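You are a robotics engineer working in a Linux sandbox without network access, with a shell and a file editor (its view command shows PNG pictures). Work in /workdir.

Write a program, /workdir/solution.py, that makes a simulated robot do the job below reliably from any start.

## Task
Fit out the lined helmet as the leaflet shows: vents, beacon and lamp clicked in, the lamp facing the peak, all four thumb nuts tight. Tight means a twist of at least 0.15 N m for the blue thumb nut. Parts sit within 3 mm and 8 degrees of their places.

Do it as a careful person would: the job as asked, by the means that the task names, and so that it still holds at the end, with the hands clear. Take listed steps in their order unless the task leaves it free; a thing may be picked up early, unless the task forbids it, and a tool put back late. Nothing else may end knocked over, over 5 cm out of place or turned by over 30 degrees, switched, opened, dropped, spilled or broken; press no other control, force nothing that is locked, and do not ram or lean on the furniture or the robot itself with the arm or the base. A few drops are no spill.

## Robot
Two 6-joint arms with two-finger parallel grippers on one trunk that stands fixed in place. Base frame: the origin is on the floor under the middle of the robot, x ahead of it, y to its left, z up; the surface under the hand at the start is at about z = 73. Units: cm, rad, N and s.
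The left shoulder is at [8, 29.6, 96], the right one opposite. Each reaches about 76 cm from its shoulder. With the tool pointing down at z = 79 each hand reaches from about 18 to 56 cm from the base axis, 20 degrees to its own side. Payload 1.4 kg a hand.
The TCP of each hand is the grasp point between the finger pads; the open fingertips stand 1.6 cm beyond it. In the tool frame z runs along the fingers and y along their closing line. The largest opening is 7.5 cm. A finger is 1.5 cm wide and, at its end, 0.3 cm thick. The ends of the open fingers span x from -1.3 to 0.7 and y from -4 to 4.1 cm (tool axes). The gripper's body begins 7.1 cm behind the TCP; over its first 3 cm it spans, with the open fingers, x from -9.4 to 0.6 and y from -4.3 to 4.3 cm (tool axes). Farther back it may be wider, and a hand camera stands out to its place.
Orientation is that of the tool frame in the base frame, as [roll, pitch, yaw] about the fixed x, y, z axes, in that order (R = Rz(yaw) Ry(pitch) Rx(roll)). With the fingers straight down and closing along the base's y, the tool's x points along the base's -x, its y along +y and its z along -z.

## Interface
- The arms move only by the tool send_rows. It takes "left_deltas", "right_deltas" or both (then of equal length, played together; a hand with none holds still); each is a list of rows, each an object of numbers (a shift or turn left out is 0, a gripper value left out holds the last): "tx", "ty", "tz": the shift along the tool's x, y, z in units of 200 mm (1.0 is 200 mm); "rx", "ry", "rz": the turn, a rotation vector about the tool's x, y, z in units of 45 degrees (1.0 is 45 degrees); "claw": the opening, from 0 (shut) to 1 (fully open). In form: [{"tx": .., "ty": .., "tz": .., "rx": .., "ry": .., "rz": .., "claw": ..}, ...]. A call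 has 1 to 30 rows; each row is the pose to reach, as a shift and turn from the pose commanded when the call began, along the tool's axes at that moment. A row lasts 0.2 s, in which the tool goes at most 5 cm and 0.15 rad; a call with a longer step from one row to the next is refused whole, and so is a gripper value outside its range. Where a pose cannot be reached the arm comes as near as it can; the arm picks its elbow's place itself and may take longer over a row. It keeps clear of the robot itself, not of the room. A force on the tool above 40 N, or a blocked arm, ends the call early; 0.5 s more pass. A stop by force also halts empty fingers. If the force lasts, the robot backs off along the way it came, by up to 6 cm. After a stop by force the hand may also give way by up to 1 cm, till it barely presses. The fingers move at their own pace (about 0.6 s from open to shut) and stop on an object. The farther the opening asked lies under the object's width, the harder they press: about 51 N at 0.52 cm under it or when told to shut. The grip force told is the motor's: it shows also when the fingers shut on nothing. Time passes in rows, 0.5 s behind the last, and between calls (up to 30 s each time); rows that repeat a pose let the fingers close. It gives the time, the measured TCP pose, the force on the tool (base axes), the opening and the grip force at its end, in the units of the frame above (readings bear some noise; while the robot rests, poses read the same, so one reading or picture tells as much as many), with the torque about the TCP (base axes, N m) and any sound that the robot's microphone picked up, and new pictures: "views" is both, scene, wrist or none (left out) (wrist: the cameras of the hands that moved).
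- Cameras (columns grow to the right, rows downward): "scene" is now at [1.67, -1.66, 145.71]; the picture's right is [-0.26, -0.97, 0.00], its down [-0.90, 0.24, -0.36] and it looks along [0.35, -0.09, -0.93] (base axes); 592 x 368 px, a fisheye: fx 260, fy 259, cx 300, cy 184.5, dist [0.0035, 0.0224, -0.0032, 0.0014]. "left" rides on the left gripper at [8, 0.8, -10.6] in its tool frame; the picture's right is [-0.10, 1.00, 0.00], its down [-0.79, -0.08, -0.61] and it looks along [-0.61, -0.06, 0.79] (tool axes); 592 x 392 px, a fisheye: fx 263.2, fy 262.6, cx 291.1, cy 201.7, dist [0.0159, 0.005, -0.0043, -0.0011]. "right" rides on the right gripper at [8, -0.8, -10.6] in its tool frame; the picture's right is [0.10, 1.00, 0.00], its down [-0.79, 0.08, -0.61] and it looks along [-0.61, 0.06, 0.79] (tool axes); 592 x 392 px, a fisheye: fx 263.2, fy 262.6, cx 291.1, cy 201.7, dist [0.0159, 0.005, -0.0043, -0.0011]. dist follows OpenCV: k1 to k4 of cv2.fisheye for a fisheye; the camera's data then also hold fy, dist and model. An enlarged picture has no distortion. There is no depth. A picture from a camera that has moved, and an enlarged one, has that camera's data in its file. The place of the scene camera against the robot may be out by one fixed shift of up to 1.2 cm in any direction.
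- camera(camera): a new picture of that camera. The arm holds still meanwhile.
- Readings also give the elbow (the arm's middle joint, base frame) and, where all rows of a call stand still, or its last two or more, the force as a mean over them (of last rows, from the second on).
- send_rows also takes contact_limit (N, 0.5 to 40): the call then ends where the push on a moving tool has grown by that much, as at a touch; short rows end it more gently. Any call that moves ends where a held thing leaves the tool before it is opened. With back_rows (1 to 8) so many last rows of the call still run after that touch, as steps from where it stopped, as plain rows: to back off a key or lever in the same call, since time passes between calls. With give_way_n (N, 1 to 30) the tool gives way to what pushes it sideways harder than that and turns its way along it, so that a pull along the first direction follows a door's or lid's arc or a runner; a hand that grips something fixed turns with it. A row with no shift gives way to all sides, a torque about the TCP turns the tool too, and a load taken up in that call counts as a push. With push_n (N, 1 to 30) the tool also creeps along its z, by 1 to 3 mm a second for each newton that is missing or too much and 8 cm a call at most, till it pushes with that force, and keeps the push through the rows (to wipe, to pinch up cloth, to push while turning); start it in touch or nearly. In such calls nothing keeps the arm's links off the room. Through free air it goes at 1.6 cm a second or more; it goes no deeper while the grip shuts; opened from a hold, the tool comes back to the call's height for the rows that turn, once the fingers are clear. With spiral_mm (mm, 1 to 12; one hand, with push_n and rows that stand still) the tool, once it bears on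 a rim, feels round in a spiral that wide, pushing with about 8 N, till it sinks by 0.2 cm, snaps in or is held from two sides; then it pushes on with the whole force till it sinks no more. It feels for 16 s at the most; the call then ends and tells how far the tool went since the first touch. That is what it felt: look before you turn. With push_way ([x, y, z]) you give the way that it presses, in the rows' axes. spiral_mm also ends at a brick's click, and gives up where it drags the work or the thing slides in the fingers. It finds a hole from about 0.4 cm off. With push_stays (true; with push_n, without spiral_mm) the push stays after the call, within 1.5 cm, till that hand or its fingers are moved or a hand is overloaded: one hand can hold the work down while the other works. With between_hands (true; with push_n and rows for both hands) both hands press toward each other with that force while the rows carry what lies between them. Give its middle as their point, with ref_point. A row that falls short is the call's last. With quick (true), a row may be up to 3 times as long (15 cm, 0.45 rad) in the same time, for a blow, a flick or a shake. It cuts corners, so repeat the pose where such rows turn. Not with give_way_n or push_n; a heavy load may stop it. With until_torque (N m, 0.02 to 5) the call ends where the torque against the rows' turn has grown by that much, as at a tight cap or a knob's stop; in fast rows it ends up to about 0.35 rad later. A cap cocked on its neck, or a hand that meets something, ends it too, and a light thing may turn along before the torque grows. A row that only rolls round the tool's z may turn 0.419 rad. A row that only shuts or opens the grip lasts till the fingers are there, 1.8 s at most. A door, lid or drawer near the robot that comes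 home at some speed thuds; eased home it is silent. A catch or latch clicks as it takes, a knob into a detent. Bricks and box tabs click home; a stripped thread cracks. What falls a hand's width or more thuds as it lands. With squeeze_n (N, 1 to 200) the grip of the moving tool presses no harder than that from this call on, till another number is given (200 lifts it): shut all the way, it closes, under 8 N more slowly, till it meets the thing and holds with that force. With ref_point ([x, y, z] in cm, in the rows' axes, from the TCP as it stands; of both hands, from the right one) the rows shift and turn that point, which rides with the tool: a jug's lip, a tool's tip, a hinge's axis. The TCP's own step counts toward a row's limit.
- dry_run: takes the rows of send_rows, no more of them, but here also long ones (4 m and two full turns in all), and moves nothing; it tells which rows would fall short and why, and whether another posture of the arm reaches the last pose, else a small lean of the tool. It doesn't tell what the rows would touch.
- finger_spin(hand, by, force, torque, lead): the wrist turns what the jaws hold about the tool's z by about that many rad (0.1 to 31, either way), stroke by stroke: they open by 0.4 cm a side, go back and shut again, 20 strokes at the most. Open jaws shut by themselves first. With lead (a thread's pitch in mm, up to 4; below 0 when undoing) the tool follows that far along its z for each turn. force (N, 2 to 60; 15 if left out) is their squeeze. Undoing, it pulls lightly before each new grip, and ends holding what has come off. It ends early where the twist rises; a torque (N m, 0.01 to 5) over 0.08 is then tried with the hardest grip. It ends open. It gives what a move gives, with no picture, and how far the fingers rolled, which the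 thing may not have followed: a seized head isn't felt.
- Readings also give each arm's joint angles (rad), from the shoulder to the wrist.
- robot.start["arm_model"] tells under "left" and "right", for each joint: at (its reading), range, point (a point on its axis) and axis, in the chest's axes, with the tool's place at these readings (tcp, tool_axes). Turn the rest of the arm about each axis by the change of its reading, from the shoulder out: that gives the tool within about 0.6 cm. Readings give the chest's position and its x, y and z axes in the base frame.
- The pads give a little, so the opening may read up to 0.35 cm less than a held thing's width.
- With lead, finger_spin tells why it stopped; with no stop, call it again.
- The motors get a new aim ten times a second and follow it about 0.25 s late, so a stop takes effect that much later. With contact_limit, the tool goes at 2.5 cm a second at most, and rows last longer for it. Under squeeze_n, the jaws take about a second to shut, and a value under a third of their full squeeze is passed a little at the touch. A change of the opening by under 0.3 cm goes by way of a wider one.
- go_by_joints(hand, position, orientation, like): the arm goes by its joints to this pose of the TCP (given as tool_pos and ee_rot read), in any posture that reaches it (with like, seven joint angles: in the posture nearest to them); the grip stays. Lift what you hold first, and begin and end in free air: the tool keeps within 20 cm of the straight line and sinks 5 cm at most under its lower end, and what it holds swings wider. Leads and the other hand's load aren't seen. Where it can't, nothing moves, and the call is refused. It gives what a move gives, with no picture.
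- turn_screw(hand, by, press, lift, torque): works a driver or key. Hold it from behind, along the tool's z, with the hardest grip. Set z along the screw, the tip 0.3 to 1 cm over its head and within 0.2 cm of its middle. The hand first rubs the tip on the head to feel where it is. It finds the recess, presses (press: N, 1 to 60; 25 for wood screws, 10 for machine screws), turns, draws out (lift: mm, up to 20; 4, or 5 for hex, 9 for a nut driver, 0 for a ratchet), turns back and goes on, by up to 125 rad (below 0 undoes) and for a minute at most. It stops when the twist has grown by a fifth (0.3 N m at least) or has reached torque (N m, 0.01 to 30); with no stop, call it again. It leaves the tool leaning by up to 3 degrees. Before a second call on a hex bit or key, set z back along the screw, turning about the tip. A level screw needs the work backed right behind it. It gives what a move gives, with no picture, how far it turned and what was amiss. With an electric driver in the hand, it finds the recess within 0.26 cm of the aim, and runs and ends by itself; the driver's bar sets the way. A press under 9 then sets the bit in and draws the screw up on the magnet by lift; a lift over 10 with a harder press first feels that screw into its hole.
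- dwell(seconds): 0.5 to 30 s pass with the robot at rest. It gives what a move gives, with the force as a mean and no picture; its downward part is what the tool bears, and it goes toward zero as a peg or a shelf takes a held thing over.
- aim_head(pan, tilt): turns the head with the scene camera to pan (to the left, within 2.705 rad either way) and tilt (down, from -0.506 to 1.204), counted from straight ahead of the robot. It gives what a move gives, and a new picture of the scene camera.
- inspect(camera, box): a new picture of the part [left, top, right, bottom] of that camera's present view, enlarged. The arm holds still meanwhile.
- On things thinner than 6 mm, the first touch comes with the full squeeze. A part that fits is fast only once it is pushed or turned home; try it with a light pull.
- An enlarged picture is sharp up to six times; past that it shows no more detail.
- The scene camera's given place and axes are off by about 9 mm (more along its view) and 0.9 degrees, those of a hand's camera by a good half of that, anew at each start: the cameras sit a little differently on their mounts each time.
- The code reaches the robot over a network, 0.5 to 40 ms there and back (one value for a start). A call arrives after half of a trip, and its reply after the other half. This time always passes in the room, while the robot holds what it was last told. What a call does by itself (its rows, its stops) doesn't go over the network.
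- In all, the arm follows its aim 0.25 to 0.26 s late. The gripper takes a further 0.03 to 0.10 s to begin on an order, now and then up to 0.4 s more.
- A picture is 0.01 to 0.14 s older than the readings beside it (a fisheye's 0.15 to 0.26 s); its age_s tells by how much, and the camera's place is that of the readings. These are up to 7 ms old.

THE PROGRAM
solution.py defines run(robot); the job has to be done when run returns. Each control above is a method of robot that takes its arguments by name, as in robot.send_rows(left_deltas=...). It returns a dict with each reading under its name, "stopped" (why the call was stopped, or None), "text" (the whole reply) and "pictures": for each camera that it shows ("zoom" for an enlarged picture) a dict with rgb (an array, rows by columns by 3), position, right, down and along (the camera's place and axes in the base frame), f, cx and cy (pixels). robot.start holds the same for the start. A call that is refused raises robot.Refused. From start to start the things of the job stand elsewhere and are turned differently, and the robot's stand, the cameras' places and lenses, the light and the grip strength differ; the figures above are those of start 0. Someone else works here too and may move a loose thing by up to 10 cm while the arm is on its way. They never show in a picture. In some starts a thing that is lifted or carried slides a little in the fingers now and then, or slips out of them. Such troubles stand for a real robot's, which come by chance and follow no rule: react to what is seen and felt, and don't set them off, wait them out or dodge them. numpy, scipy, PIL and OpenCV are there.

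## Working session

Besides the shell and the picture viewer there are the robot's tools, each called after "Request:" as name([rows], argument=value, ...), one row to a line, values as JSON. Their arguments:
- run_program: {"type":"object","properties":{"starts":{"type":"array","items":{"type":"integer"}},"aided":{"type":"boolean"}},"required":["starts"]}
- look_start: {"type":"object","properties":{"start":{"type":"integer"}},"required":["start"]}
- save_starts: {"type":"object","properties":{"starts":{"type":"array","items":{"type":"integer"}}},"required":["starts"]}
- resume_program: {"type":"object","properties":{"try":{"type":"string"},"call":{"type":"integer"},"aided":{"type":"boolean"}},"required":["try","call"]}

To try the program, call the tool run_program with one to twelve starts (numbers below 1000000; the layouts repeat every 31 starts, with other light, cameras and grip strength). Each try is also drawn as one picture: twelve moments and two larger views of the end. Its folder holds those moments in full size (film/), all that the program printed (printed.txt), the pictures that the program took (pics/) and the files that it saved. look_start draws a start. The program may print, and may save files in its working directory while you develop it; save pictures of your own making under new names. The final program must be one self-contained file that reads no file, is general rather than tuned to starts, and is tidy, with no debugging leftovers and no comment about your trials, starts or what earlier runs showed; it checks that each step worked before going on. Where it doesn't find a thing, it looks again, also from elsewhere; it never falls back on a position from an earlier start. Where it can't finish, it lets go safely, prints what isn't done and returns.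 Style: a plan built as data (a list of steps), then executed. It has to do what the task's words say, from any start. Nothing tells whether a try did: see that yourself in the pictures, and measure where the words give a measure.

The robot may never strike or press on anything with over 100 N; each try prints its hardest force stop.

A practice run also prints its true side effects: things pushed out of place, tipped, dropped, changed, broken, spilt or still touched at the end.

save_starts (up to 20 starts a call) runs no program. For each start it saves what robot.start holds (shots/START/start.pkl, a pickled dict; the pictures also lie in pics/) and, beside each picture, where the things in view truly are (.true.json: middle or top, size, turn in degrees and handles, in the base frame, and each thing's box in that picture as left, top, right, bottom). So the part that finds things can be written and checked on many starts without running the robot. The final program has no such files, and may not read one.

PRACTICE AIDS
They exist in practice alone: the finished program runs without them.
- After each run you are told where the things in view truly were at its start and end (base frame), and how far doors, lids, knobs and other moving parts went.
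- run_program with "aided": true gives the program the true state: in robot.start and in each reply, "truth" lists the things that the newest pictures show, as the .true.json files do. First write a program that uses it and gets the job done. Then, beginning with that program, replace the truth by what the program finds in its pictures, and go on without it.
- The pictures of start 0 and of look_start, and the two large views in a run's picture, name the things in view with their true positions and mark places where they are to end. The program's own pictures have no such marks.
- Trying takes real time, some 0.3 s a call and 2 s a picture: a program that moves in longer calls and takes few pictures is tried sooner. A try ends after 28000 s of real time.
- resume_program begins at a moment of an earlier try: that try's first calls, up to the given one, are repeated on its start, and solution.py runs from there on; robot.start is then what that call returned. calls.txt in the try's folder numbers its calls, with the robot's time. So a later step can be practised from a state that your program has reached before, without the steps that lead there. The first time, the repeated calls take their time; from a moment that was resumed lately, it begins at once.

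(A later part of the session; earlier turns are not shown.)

```bash
cd /workdir && cat src/i_fitting.py src/j_job.py
```

```text
# ---------------------------------------------------------------------------- fitting parts

THREAD_LENGTH = 0.47
TIGHT, IDLE_TWIST = 0.15, 0.04


def sight_helmet(bench, arm, focus, blockers=()):
    """Where the hand's camera finds the helmet, and the picture, which also shows a point of it."""
    picture = arm.look(carry(bench.helmet, np.r_[ball(focus, 2), CROWN + circle(8) * (6.5, 5, 0)]))
    blockers = [*blockers, *fingers(arm.tool, arm.opening), *(moved(arm.load.shape, arm.tool) if arm.load else [])]
    fit = refind_helmet(picture, bench.helmet, bench.fitted, (0.15, 0.15, 0.1, 0.003, 0.003, 0.008), blockers)
    if fit.edges < 25:
        return bench.helmet, picture
    if fit.support < 0.4:
        raise Trouble("the helmet is not made out from the hand")
    if fit.support > 0.6 and fit.edges > 200:
        bench.helmet = levelled(fit.frame)
    return fit.frame, picture


def offset(bench, arm, target):
    """From the held part to its place on the helmet, as the hand's camera sees it."""
    helmet, _ = sight_helmet(bench, arm, target[:3, 3])
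    return (helmet @ target - arm.tool @ arm.load.frame)[:3, 3]


def line_up(bench, arm, target, depth):
    """Brings the held part just over its seat, then lowers it into the mouth with the shoulder alone."""
    arm.glide(shifted(bench.helmet @ target, (depth + 0.45) * Z) @ inv(arm.load.frame), pace=0.4)
    for tolerance in (0.05, 0.06, 0.07, 0.08, 0.09, 0.1, 0.12, np.inf):
        gap = offset(bench, arm, target) + depth * Z
        place = carry(arm.tool, arm.load.frame[:3, 3])
        rise = arm.levers(place)[1] / arm.levers(place)[1, 2]
        aside = gap - rise * gap[2]
        if gap[2] > -0.06 and tolerance < 1:
            arm.inch(place, rise * (gap[2] + 0.35), [1])
        elif norm(aside) > tolerance:
            arm.inch(place, aside, [1, 3, 4])
        else:
            break
    arm.inch(place, rise * (gap[2] - 0.35), [1])


def lower_in(bench, arm, target, depth, height):
    """Feeds the held part into its seat till it stands no higher than so far over it. Gives the way that is left."""
    arm.heard = ""
    for aside in (np.zeros(3), np.zeros(3), *0.15 * circle(5)):
        if not check_load(arm):
            raise Trouble(f"the {arm.load.kind.name} is not made out in the fingers")
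        line_up(bench, arm, shifted(target, aside), depth)
        gap, stirs = offset(bench, arm, target), 0
        while stirs < 3:
            arm.glide(shifted(arm.tool, np.maximum(gap, (-9, -9, -0.6))), pace=0.2, press=1)
            before, gap = gap, offset(bench, arm, target)
            if gap[2] > -height and norm(gap[:2]) < 0.25 or "snap" in arm.heard:
                return gap
            if gap[2] < before[2] + 0.2:
                stirs += 1
                loop = circle(8) * (0.1 + 0.08 * stirs) + gap * (1, 1, 0)
                arm.follow(shifted(arm.tool, loop), press=1.5)
        arm.back_off((gap[2] + depth + 1) * Z)
    raise Trouble(f"the {arm.load.kind.name} does not go into its seat")


def leave_fitted(bench, arm, frame, play):
    """Lets go of a part on the helmet and checks that it stays so near to a pose. If not, it counts as loose."""
    thing = Thing(arm.load.kind, frame)
    let_go(bench, arm, 2.5 * Z)
    bench.fitted.append(thing)
    seen, helmet = measure(bench, arm, thing)
    if norm((seen - frame)[:3, 3]) > play or thing.kind.difference(seen[:3, :3], frame[:3, :3]) > 12 * DEG:
        bench.fitted.remove(thing)
        bench.loose.append(Thing(thing.kind, helmet @ seen))
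        raise Trouble(f"the {thing.kind.name} does not sit right")


def measure(bench, arm, thing, spread=(0.2, 0.2, 0.1, 0.05, 0.05, 0.05)):
    """The pose of a fitted part on the helmet, and the helmet's pose, as the hand's camera sees them."""
    with bench.without(thing):
        helmet, picture = sight_helmet(bench, arm, thing.middle, [thing.hull.moved(bench.helmet)])
        blockers = fingers(arm.tool, arm.opening) + moved(bench.tall_things(), helmet @ inv(bench.helmet))
    fit = refit(Thing(thing.kind, helmet @ thing.frame), picture, spread, blockers)
    if fit.support < 0.35:
        raise Trouble(f"the {thing.kind.name} is not seen in its place")
    return inv(helmet) @ fit.frame, helmet


def bear_down(arm, way, forces):
    """Presses the held part the rest of its way, harder and harder till it snaps or the fingers meet the helmet."""
    home = shifted(arm.tool, way)
    with suppress(Trouble):
        for force in forces:
            if "snap" not in arm.heard:
                arm.glide(home, pace=0.2, press=force)
        arm.glide(shifted(home, (arm.tool - home)[:3, 3]))


def plug_in(bench, arm, target, seat):
    """Presses a vent, the beacon or the lamp into its socket. It is never pulled back, for the helmet would follow."""
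    try:
        bear_down(arm, lower_in(bench, arm, target, seat.depth, seat.depth - 0.05), (9, 13, 17))
    except Trouble:
        if "snap" not in arm.heard:
            raise
    if "snap" not in arm.heard:
        return leave_fitted(bench, arm, shifted(seat.frame, 0.4 * Z), 0.55)
    bench.fitted.append(Thing(arm.load.kind, seat.frame, is_fast=True))
    with bench.without(bench.fitted[-1]):
        let_go(bench, arm, 2.5 * Z)


def press_home(bench, thing, seat):
    """Takes a part that has not snapped in anew and presses it harder."""
    arm, grasp, width = plan_hold(bench, thing, seat)
    bench.park(but=arm)
    arm.go(shifted(bench.helmet @ seat.frame @ grasp, 2 * Z), bench.obstacles(arm), width + 1)
    arm.heard = ""
    for force in (12, 15, 18):
        seen, helmet = measure(bench, arm, thing)
        with bench.without(thing):
            take_hold(bench, arm, Thing(thing.kind, helmet @ pose(seen[:3, 3], seat.frame[:3, :3])), grasp, width)
            bear_down(arm, (seat.frame - seen)[:3, 3], (force, force + 4))
            let_go(bench, arm, 2 * Z)
        if "snap" in arm.heard:
            return
    if measure(bench, arm, thing)[0][2, 3] > seat.frame[2, 3] + 0.15:
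        raise Trouble(f"the {thing.kind.name} does not click in")


def put_on_studs(bench, arm, target, seat):
    """Lays the rail or the peak over its two studs."""
    gap = lower_in(bench, arm, target, seat.depth, 0.5)
    arm.glide(shifted(arm.tool, gap), pace=0.2, press=1)
    leave_fitted(bench, arm, seat.frame, 0.6)


def start_nut(bench, arm, target, seat):
    """Sets a thumb nut on its stud."""
    lower_in(bench, arm, target, seat.depth, (THREAD_LENGTH + seat.depth) / 2)
    leave_fitted(bench, arm, shifted(seat.frame, THREAD_LENGTH * Z), 0.6)


def tighten(bench, nut, seat):
    """Runs a thumb nut down stroke by stroke, till it twists back clearly harder than is asked for."""
    spread = (0.03, 0.03, 0.2, 0.03, 0.03, 0.03)
    arm, stroke = plan_stroke(bench, nut, seat)
    bench.park(but=arm)
    tools, last = bench.helmet @ seat.frame @ stroke, len(stroke) - 1
    opening = min(widest(arm, tool, 2.2, bench.obstacles(arm, but=nut), 1.4) for tool in tools)
    arm.go(shifted(tools[0], (seat.depth + 1.2) * Z), bench.obstacles(arm), opening)
    for _ in range(16):
        seen, helmet = measure(bench, arm, nut, spread)
        height = seen[2, 3] - seat.frame[2, 3]
        nut.frame = shifted(seat.frame, np.clip(height, 0, THREAD_LENGTH) * Z)
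        tools = helmet @ pose(seen[:3, 3]) @ stroke
        arm.glide(tools[0], pace=0.4)
        for _ in range(round(np.clip(7 * height, 0.7, 1.5) * 360 / (last * STROKE_STEP))):
            arm.grip(0)
            at, twist, press = 0, 0, 2 * (height > THREAD_LENGTH - 0.07)
            while at < last and twist < 2 * TIGHT:
                onward = min(at + (last if height > 0.22 else 4 if twist < 0.7 * TIGHT else 1), last)
                arm.follow(tools[at + 1:onward + 1], press=press)
                at, twist = onward, arm.twist() - IDLE_TWIST
            if twist >= 2 * TIGHT and height <= 0.22:
                let_go(bench, arm, 2.5 * Z)
                if measure(bench, arm, nut, spread)[0][2, 3] > seat.frame[2, 3] + 0.2:
                    raise Trouble("the thumb nut is stuck above its seat")
                return
            if press:
                arm.glide(arm.tool)
            arm.grip(opening)
            arm.follow(tools[at - 1::-1])
            if twist > 3 * TIGHT:
                break
    raise Trouble("the thumb nut does not get tight")


# ---------------------------------------------------------------------------- the job

def fetch(bench, kind, plan):
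    """Takes up a part. If need be it is first sought, shoved within reach, or set down and taken anew."""
    for count in range(25):
        if bench.missing(kind):
            search(bench, [kind])
        if not bench.lying_about(kind):
            raise Trouble(f"a {kind.name} is not to be found")
        transfer = choose_transfer(bench, kind, plan)
        if np.isinf(transfer.cost):
            if not bring_near(bench, transfer.thing):
                break
        elif approach(bench, transfer, leeway=0.07 * (count % 5)):
            pick(bench, transfer)
            if transfer.is_last:
                return transfer
            set_down(bench, transfer.arm, transfer.target @ inv(transfer.arm.load.frame))
    raise Trouble(f"no hand can take the {kind.name}")


def bring_near(bench, thing):
    """Shoves a part to where it is easier to take, and tells whether there was a way to.

    Where the fingertips would do that poorly, the rail serves as a rake.
    """
    arms, aims, count = bench.arms, ways_out(bench, thing), 0
    rails = [rail for rail in bench.lying_about(RAIL) if rail is not thing]
    bare = plan_shove(bench, thing, aims, [(arm, None) for arm in arms]).cost
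    if rails and bare > 2:
        costs = rake_costs(bench, thing, aims)
        plan = partial(plan_chain, bench, ends=2 * costs)
        if costs.min() < bare - 1 and np.isfinite(plan(rails[0]).cost):
            arms = [fetch(bench, RAIL, plan).arm]
    while count < 10:
        push = plan_shove(bench, thing, ways_out(bench, thing), [(arm, arm.load) for arm in arms])
        if np.isinf(push.cost):
            break
        shove(bench, thing, push, leeway=0.1 * (count % 3))
        count += 1
        if thing not in bench.loose:
            break
    if arms[0].load:
        check_load(arms[0])
        set_down(bench, arms[0], arms[0].taken_at)
    return count > 0


def gather(bench):
    """Seeks the parts that are hidden from the head, and brings those nearer that a hand can hardly take."""
    if any(map(bench.missing, KIT)):
        search(bench)
    for thing in list(bench.loose):
        for _ in range(3):
            if thing in bench.loose and take_costs(bench, thing) > 3.5 and not bring_near(bench, thing):
                break


def fit_part(bench, kind, seat, put, fasten):
    """Puts a part in its seat unless one is there already, and makes it fast."""
    if not bench.fitted_at(seat):
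        transfer = fetch(bench, kind, partial(plan_seating, bench, seat=seat))
        arm, over = transfer.arm, shifted(bench.helmet @ transfer.target, (seat.depth + 1.1) * Z)
        arm.go(over @ inv(arm.load.frame), bench.obstacles(arm))
        put(bench, arm, transfer.target, seat)
    thing = bench.fitted_at(seat)
    if fasten and not thing.is_fast:
        fasten(bench, thing, seat)
        thing.frame, thing.is_fast = seat.frame, True


def check_over(bench):
    """Looks at the finished helmet and fits again whatever has come off."""
    look_round(bench)
    for step in PLAN:
        if step.skill is fit_part and not bench.fitted_at(step.details[1]):
            fit_part(bench, *step.details)


@dataclass
class Step:
    title: str
    skill: object
    details: tuple


def fitting(title, kind, place, depth, put, fasten=None):
    seat = Seat(pose(place, about(Z, 0 if kind.is_round else -90)), depth)
    return Step(title, fit_part, (kind, seat, put, fasten))


PLAN = [
    Step("find the helmet and the parts", look_round, ()),
    Step("learn where the left hand truly is", calibrate, ("left",)),
    Step("learn where the right hand truly is", calibrate, ("right",)),
    Step("bring every part within reach", gather, ()),
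    fitting("click in the far front vent", VENT, (5.2, -2.8, 14.24), 0.78, plug_in, press_home),
    fitting("click in the far rear vent", VENT, (5.2, 3.2, 14.24), 0.78, plug_in, press_home),
    fitting("click in the near front vent", VENT, (-5.2, -2.8, 14.24), 0.78, plug_in, press_home),
    fitting("click in the near rear vent", VENT, (-5.2, 3.2, 14.24), 0.78, plug_in, press_home),
    fitting("click in the beacon", BEACON, (0, 9.4, 14.24), 0.78, plug_in, press_home),
    fitting("lay the rail on its studs", RAIL, (0, 0, 14.8), 1.8, put_on_studs),
    fitting("screw the rail's rear thumb nut tight", NUT, (0, 4.2, 15.7), 0.9, start_nut, tighten),
    fitting("screw the rail's front thumb nut tight", NUT, (0, -4.2, 15.7), 0.9, start_nut, tighten),
    fitting("lay the peak on its studs", PEAK, (0, -9, 13), 2.1, put_on_studs),
    fitting("screw the peak's far thumb nut tight", NUT, (3.8, -9, 14.2), 0.9, start_nut, tighten),
    fitting("screw the peak's near thumb nut tight", NUT, (-3.8, -9, 14.2), 0.9, start_nut, tighten),
    fitting("click in the lamp, facing the peak", LAMP, (0, 0, 15.78), 0.72, plug_in, press_home),
    Step("check that every part is in its place", check_over, ()),
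]


def make_safe(bench):
    """Frees both hands, puts what they hold back on the bench and parks them. A part that is stuck is left."""
    for arm in bench.arms:
        arm.rest()
        if arm.opening < 0.5:
            arm.load = None
        elif not arm.load and arm.is_gripping:
            arm.grip(arm.opening + 1)
        if arm.room(arm.joints, arm.opening, bench.obstacles(arm)) < 1:
            way = 3 * (Z if carry(arm.tool, PAD)[2] > 12 else way_back(arm.tool))
            arm.back_off(way)
            if arm.load and arm.is_held_back():
                let_go(bench, arm, way)
        if arm.load:
            set_down(bench, arm, arm.taken_at)
    bench.park()


def carry_out(bench, step, attempts=6):
    """Does a step, after each mishap from a fresh look. Tells whether it got done."""
    for attempt in range(attempts):
        try:
            if attempt:
                make_safe(bench)
                look_round(bench)
            step.skill(bench, *step.details)
            return True
        except Exception as trouble:
            print(f"{step.title}: {trouble}")
    return False


def run(robot):
    bench = Bench(robot)
    for number, step in enumerate(PLAN):
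        if not carry_out(bench, step):
            print("Not done: " + "; ".join(left.title for left in PLAN[number:]))
            break
    carry_out(bench, Step("clear the hands", make_safe, ()))
```

```bash
cd /workdir && cat src/h_skills.py
```

```text
# ---------------------------------------------------------------------------- handling parts

def refit(thing, picture, spread, blockers, axes=np.eye(3), start=None):
    """Fits a part near its known pose. The spread holds for its middle."""
    middle = pose(thing.kind.middle)
    fit = fit_edges(moved(thing.kind.vivid, inv(middle)), thing.frame @ middle, picture, spread, axes, blockers,
                    start=None if start is None else start @ middle)
    return Fit(fit.frame @ inv(middle), fit.support, fit.edges)


def settled(thing, frame):
    """A part's newly found pose, spun like its old one and laid flat where it nearly lies so."""
    kind = thing.kind
    turn = kind.like(frame[:3, :3], thing.frame[:3, :3])
    if norm(rotvec(kind.topple(turn))) < 5 * DEG:
        turn = kind.topple(turn) @ turn
    return pose(carry(frame, kind.middle), turn) @ pose(-kind.middle)


def widest(arm, tool, width, obstacles, most=AMPLE):
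    """The widest opening that leaves the fingers room at a pose."""
    openings = width + np.linspace(most, SNUG, 7)
    room = arm.room(np.tile(arm.solve(tool)[0], (7, 1)), openings, obstacles, 0.4)
    return openings[np.argmax(room >= np.minimum(room[-1], 0.4) - 0.03)]


def vantage(bench, arm, thing, tool, opening):
    """A roomy pose of the tool, as near to a given one as may be, from which the hand's camera sees a part."""
    shares = np.linspace(0, 1, 1200)[:, None]
    tools = nudged(tool, np.random.default_rng(4).normal(shares * (0, 0, 8, 0, 0, 0), shares * np.repeat([5, 0.5], 3)))
    q, slack = arm.solve(tools)
    for other in tools[(slack > 0.04) & (arm.room(q, opening, bench.obstacles(arm), 1) > 0.8)]:
        blockers = bench.screens(arm, other, opening) + bench.others(thing)
        if in_sight(Picture(arm.lens, other @ arm.mount), thing, blockers):
            return other
    return tool


def watch(bench, arm, thing, tool, opening=None):
    """Brings a hand near a pose and looks at a part from there. Gives the step to how it truly lies."""
    bench.park(but=arm)
    arm.go(vantage(bench, arm, thing, tool, opening or arm.opening), bench.obstacles(arm), opening)
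    picture = arm.look(ball(thing.middle, thing.kind.radius + 1.5))
    fit = locate(thing.kind, picture, thing.middle, 1.5, bench.screens(arm) + bench.others(thing))
    if fit.support < 0.45:
        bench.loose.remove(thing)
        known = list(bench.loose)
        bench.survey([ball(thing.middle, 13)], arm)
        for found in [other for other in bench.lying_about(thing.kind) if other not in known][:1]:
            bench.loose[bench.loose.index(found)], thing.frame, thing.is_exact = thing, found.frame, False
        return np.full(6, np.inf)
    seen = Thing(thing.kind, settled(thing, fit.frame))
    turn = thing.kind.difference(seen.frame[:3, :3], thing.frame[:3, :3])
    thing.is_exact &= norm(seen.middle - thing.middle) < 1 and turn < 6 * DEG
    if thing.is_exact and fit.support > 0.65:
        arm.calibration.learn([seen.middle], [thing.middle])
        seen.frame = settled(thing, arm.camera @ inv(picture.frame) @ fit.frame)
    before, thing.frame = thing.frame, grounded(thing.kind, seen.frame, arm.camera[:3, 3])
    return step_between(before, thing.frame)


def shove(bench, thing, push, leeway):
    """Pushes a part, if it lies where it was thought to, and looks where it has gone."""
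    arm, lift = push.arm, way_up(push.tool, push.way)
    arm.grip(0)
    step = watch(bench, arm, thing, shifted(push.tool, lift))
    if norm(step[:3]) < 0.3 + leeway and norm(step[3:]) < 20 * DEG:
        arm.go(shifted(push.tool, lift), bench.obstacles(arm))
        arm.glide(push.tool, pace=0.4)
        thing.frame, thing.is_exact = shifted(thing.frame, push.length * push.way), False
        arm.glide(shifted(push.tool, (push.length + RUN_UP) * push.way), pace=0.2)
        arm.back_off(-RUN_UP * push.way)
        arm.back_off(lift)
        watch(bench, arm, thing, arm.tool)


def approach(bench, transfer, leeway):
    """Brings a hand over a part and looks at it. Tells whether the grasp that was planned will do."""
    arm, thing, opening = transfer.arm, transfer.thing, transfer.width + AMPLE
    tool = thing.frame @ transfer.grasp
    lift = 4 * way_back(tool)
    step = watch(bench, arm, thing, shifted(tool, lift), opening)
    tool = thing.frame @ transfer.grasp
    q, slack = arm.solve(shifted(tool, np.outer([0, 0.5], lift)))
    room = arm.room(q, transfer.width + SNUG, bench.obstacles(arm, but=thing), 0.5, caution=3)
    if norm(step[:3]) > 0.8 or norm(step[3:]) > 0.15 + leeway or slack.min() < 0.035 or room.min() < 0.05 - leeway / 3:
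        return False
    if norm(step_between(arm.tool, shifted(tool, lift)) * np.repeat([1, 10], 3)) > 1.5:
        arm.go(shifted(tool, lift / 2), bench.obstacles(arm))
    return True


def take_hold(bench, arm, thing, grasp, width):
    """Steers the fingers round a part by sight and shuts them. Gives the part's pose in the tool."""
    kind, tool = thing.kind, thing.frame @ grasp
    opening = widest(arm, tool, width, bench.obstacles(arm))
    arm.glide(shifted(tool, 1.8 * way_back(tool)), opening=opening)
    for stage in range(4):
        picture = arm.look(ball(thing.middle, kind.radius + 0.5))
        blockers = bench.screens(arm) + bench.others(thing) + SURFACES[1:]
        fit = refit(thing, picture, (0.3, 0.3, 0.1, 0.03, 0.03, 0.05), blockers)
        is_hidden = fit.edges < 20
        if fit.support < 0.4 and not is_hidden:
            raise Trouble(f"the {kind.name} has moved")
        frame = thing.frame if is_hidden else settled(thing, fit.frame)
        tool, thing.frame = frame @ grasp, grounded(kind, frame, picture.eye)
        gap = carry(tool, PAD) - carry(arm.tool, PAD)
        if stage == 0:
            arm.glide(shifted(tool, 0.05 * Z), pace=0.4)
        elif norm(gap) > 0.17 and stage < 3:
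            arm.inch(carry(arm.tool, PAD), gap, [1, 3, 4])
        else:
            break
    arm.grip(0, squeeze=12)
    arm.grip(0)
    if abs(arm.opening + 0.15 - width) > 0.4:
        arm.grip(opening)
        raise Trouble(f"the fingers missed the {kind.name}")
    return shifted(inv(grasp), gap @ arm.tool[:3, :3] * (1, 0, 1))


def pick(bench, transfer):
    arm, thing = transfer.arm, transfer.thing
    bench.loose.remove(thing)
    arm.load = Thing(thing.kind, take_hold(bench, arm, thing, transfer.grasp, transfer.width))
    arm.taken_at = thing.frame @ transfer.grasp
    arm.back_off(4 * way_back(arm.tool))
    check_load(arm)


def let_go(bench, arm, way):
    arm.glide(arm.tool)
    arm.load = None
    arm.grip(arm.opening + 0.45)
    arm.grip(widest(arm, arm.tool, arm.opening - 0.3, bench.obstacles(arm)) + 0.1)
    arm.back_off(way)


def set_down(bench, arm, tool):
    """Puts the held part on the bench, with the tool as near to a pose as the bench lets it."""
    lowest = np.r_[carry(arm.load.frame, arm.load.kind.points), hand_balls(arm.opening)[0]]
    tool = shifted(tool, -Z * clearances(SURFACES, carry(tool, lowest), 0).min())
    arm.go(shifted(tool, 3.5 * way_back(tool)), bench.obstacles(arm))
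    arm.glide(shifted(tool, 0.6 * Z))
    arm.glide(shifted(tool, -0.1 * Z), pace=0.2)
    thing = Thing(arm.load.kind, tool @ arm.load.frame)
    let_go(bench, arm, 4 * way_back(tool))
    bench.loose.append(thing)


def check_load(arm):
    """Looks how the part sits in the fingers now, and tells whether it is made out.

    A change counts only if it explains the picture clearly better.
    """
    kind, tool = arm.load.kind, arm.tool
    if arm.opening < 0.5:
        arm.load = None
        raise Trouble(f"the {kind.name} slipped out of the fingers")
    thing, blockers = Thing(kind, tool @ arm.load.frame), fingers(tool, arm.opening)
    picture, spread = arm.look(ball(thing.middle, kind.radius + 0.5)), np.array([0.12, 0.05, 0.12, 0.01, 0.04, 0.01])
    fits = [(0, refit(thing, picture, spread / 1000, blockers, tool[:3, :3])),
            (0.05, refit(thing, picture, spread, blockers, tool[:3, :3]))]
    if fits[1][1].support < 0.75:
        patch = Patch(picture, kind, thing.middle, 1.5, blockers)
        for _, turn in likely_turns(patch, about(tool[:3, 1], range(-60, 61, 6)) @ thing.frame[:3, :3], 4):
            start = pose(picture.eye + patch.range * patch.match(turn)[1] - turn @ kind.middle, turn)
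            fits.append((0.17, refit(thing, picture, (0.6, 0.1, 0.6, 0.06, 0.4, 0.06), blockers, tool[:3, :3], start)))
    fit = max(fits, key=lambda entry: entry[1].support - entry[0])[1]
    if fit.support > 0.4:
        arm.load.frame = inv(tool) @ fit.frame
    return fit.support > 0.4


# ---------------------------------------------------------------------------- calibration

def fingertips(arm):
    """Where the hand's camera sees the fingertips: pairs of a point of the tool and a ray in the camera's axes."""
    pictures, openings = [], []
    arm.travel(PARKED - 0.55 * np.eye(6)[3], [])
    for opening in (WIDE_OPEN, 1.6, 4.4):
        arm.grip(opening)
        pictures.append(arm.look(carry(arm.tool, [(0.6, y, 1.6) for y in (-5.5, 5.5)])))
        openings.append(arm.opening)
    shades = np.array([cv2.GaussianBlur(picture.rgb.mean(2), (0, 0), 1) for picture in pictures])
    behind, pairs = shades.max(0), []
    for picture, shade, opening in zip(pictures, shades, openings):
        black = np.median(shade[shade < 0.75 * behind])
        mask = (shade < (behind + black) / 2) & (shade < 0.85 * behind)
        _, labels, stats, middles = cv2.connectedComponentsWithStats(mask.astype(np.uint8))
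        largest = np.argsort(-stats[1:, cv2.CC_STAT_AREA])[:2] + 1
        for side, label in zip((-1, 1), sorted(largest, key=lambda label: middles[label, 0])):
            rows, columns = np.nonzero(labels == label)
            pixel = np.array([columns[rows < rows.min() + 2].mean(), rows.min() - 0.5])
            pairs.append(((0.6, side * (opening / 2 + 0.18), 1.6), picture.rays(pixel) @ picture.frame[:3, :3]))
    return np.array(pairs)


class Calibration:
    """Learns the errors of an arm's readings and of its camera's mount from what that camera sees."""
    SPREAD = np.repeat([0.6, 0.012, 0.035, 1, 0.015, 0.003], [3, 3, 6, 3, 4, 2])

    def __init__(self, arm, stand):
        self.arm, self.stand, self.tips = arm, stand, fingertips(arm)
        self.errors, self.sights = np.zeros(len(self.SPREAD)), np.zeros((0, 12))
        self.learn([], [])

    def misfit(self, errors):
        arm, (joints, seen, true) = self.arm, np.split(self.sights, (6, 9), axis=1)
        arm.mount, arm.offsets, arm.sag = nudged(MOUNTS[arm.name], errors[:6]), errors[6:12], errors[15:19]
        arm.stand = nudged(np.eye(4), np.r_[errors[12:15], errors[19:], 0]) @ self.stand
        gaps = [errors / self.SPREAD / 2, (unit(carry(inv(arm.mount), self.tips[:, 0])) - self.tips[:, 1]) / 0.001]
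        if len(joints):
            gaps.append((carry(arm.tool_at(joints) @ arm.mount, seen[:, None])[:, 0] - true) / 0.1)
        return np.concatenate(gaps, axis=None)

    def learn(self, seen, true):
        """Takes in that some points, as the camera now sees them, truly lie elsewhere."""
        for point, place in zip(seen, true):
            self.sights = np.vstack([self.sights, np.r_[self.arm.joints, carry(inv(self.arm.camera), point), place]])
        self.errors = least_squares(self.misfit, self.errors, x_scale=self.SPREAD, loss="soft_l1").x
        self.misfit(self.errors)


def spread_out(points, count):
    """The numbers of some points that lie far apart, beginning with the one in the middle."""
    chosen = [norm(points - points.mean(0), axis=1).argmin()]
    while len(chosen) < min(count, len(points)):
        chosen.append(norm(points[:, None] - points[chosen], axis=2).min(1).argmax())
    return chosen


def calibrate(bench, name):
    """Shows a hand's camera its fingers, the helmet from several sides and parts all over the bench."""
    arm, views = next(arm for arm in bench.arms if arm.name == name), 0
    arm.calibration = Calibration(arm, bench.stand)
    choices, steep = viewpoints(arm, CROWN + 2 * Y, bench.obstacles(arm), (21, 30), 5, count=8000)
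    choices = choices[steep > min(0.55, np.median(steep))]
    choices, marks = choices[spread_out(choices / (choices.std(0) + 0.05), 14)], CROWN + 18 * circle(3)
    for q in [choices[0], *sorted(choices[1:7], key=lambda q: q[5]), *choices[7:]]:
        arm.travel(q, bench.obstacles(arm), WIDE_OPEN)
        arm.rest()
        picture, doubt = arm.look(CROWN + 2 * Y + 9.5 * circle(12)), 1 if views < 2 else 0.5
        fit = seek_helmet(picture, np.eye(4), np.repeat([1.3, 0.035], 3) * doubt, fingers(arm.tool, arm.opening))
        if fit.support > 0.55 and fit.edges > 120:
            arm.calibration.learn(carry(fit.frame, marks), marks)
            views += 1
        if views == 7:
            break
    if views < 4:
        raise Trouble(f"the {name} hand's camera does not make out the helmet")
    things = [thing for thing in bench.loose if thing.is_exact and arm.side * thing.middle[1] < 10]
    for number in spread_out(np.array([CROWN, *(thing.middle for thing in things)]), 5):
        if number:
            thing = things[number - 1]
            choices, steep = viewpoints(arm, thing.middle, bench.obstacles(arm), (17, 22), 2.5)
            if len(choices) and thing in bench.loose:
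                watch(bench, arm, thing, arm.tool_at(choices[np.abs(steep - 0.75).argmin()]), WIDE_OPEN)
    bench.park()
```

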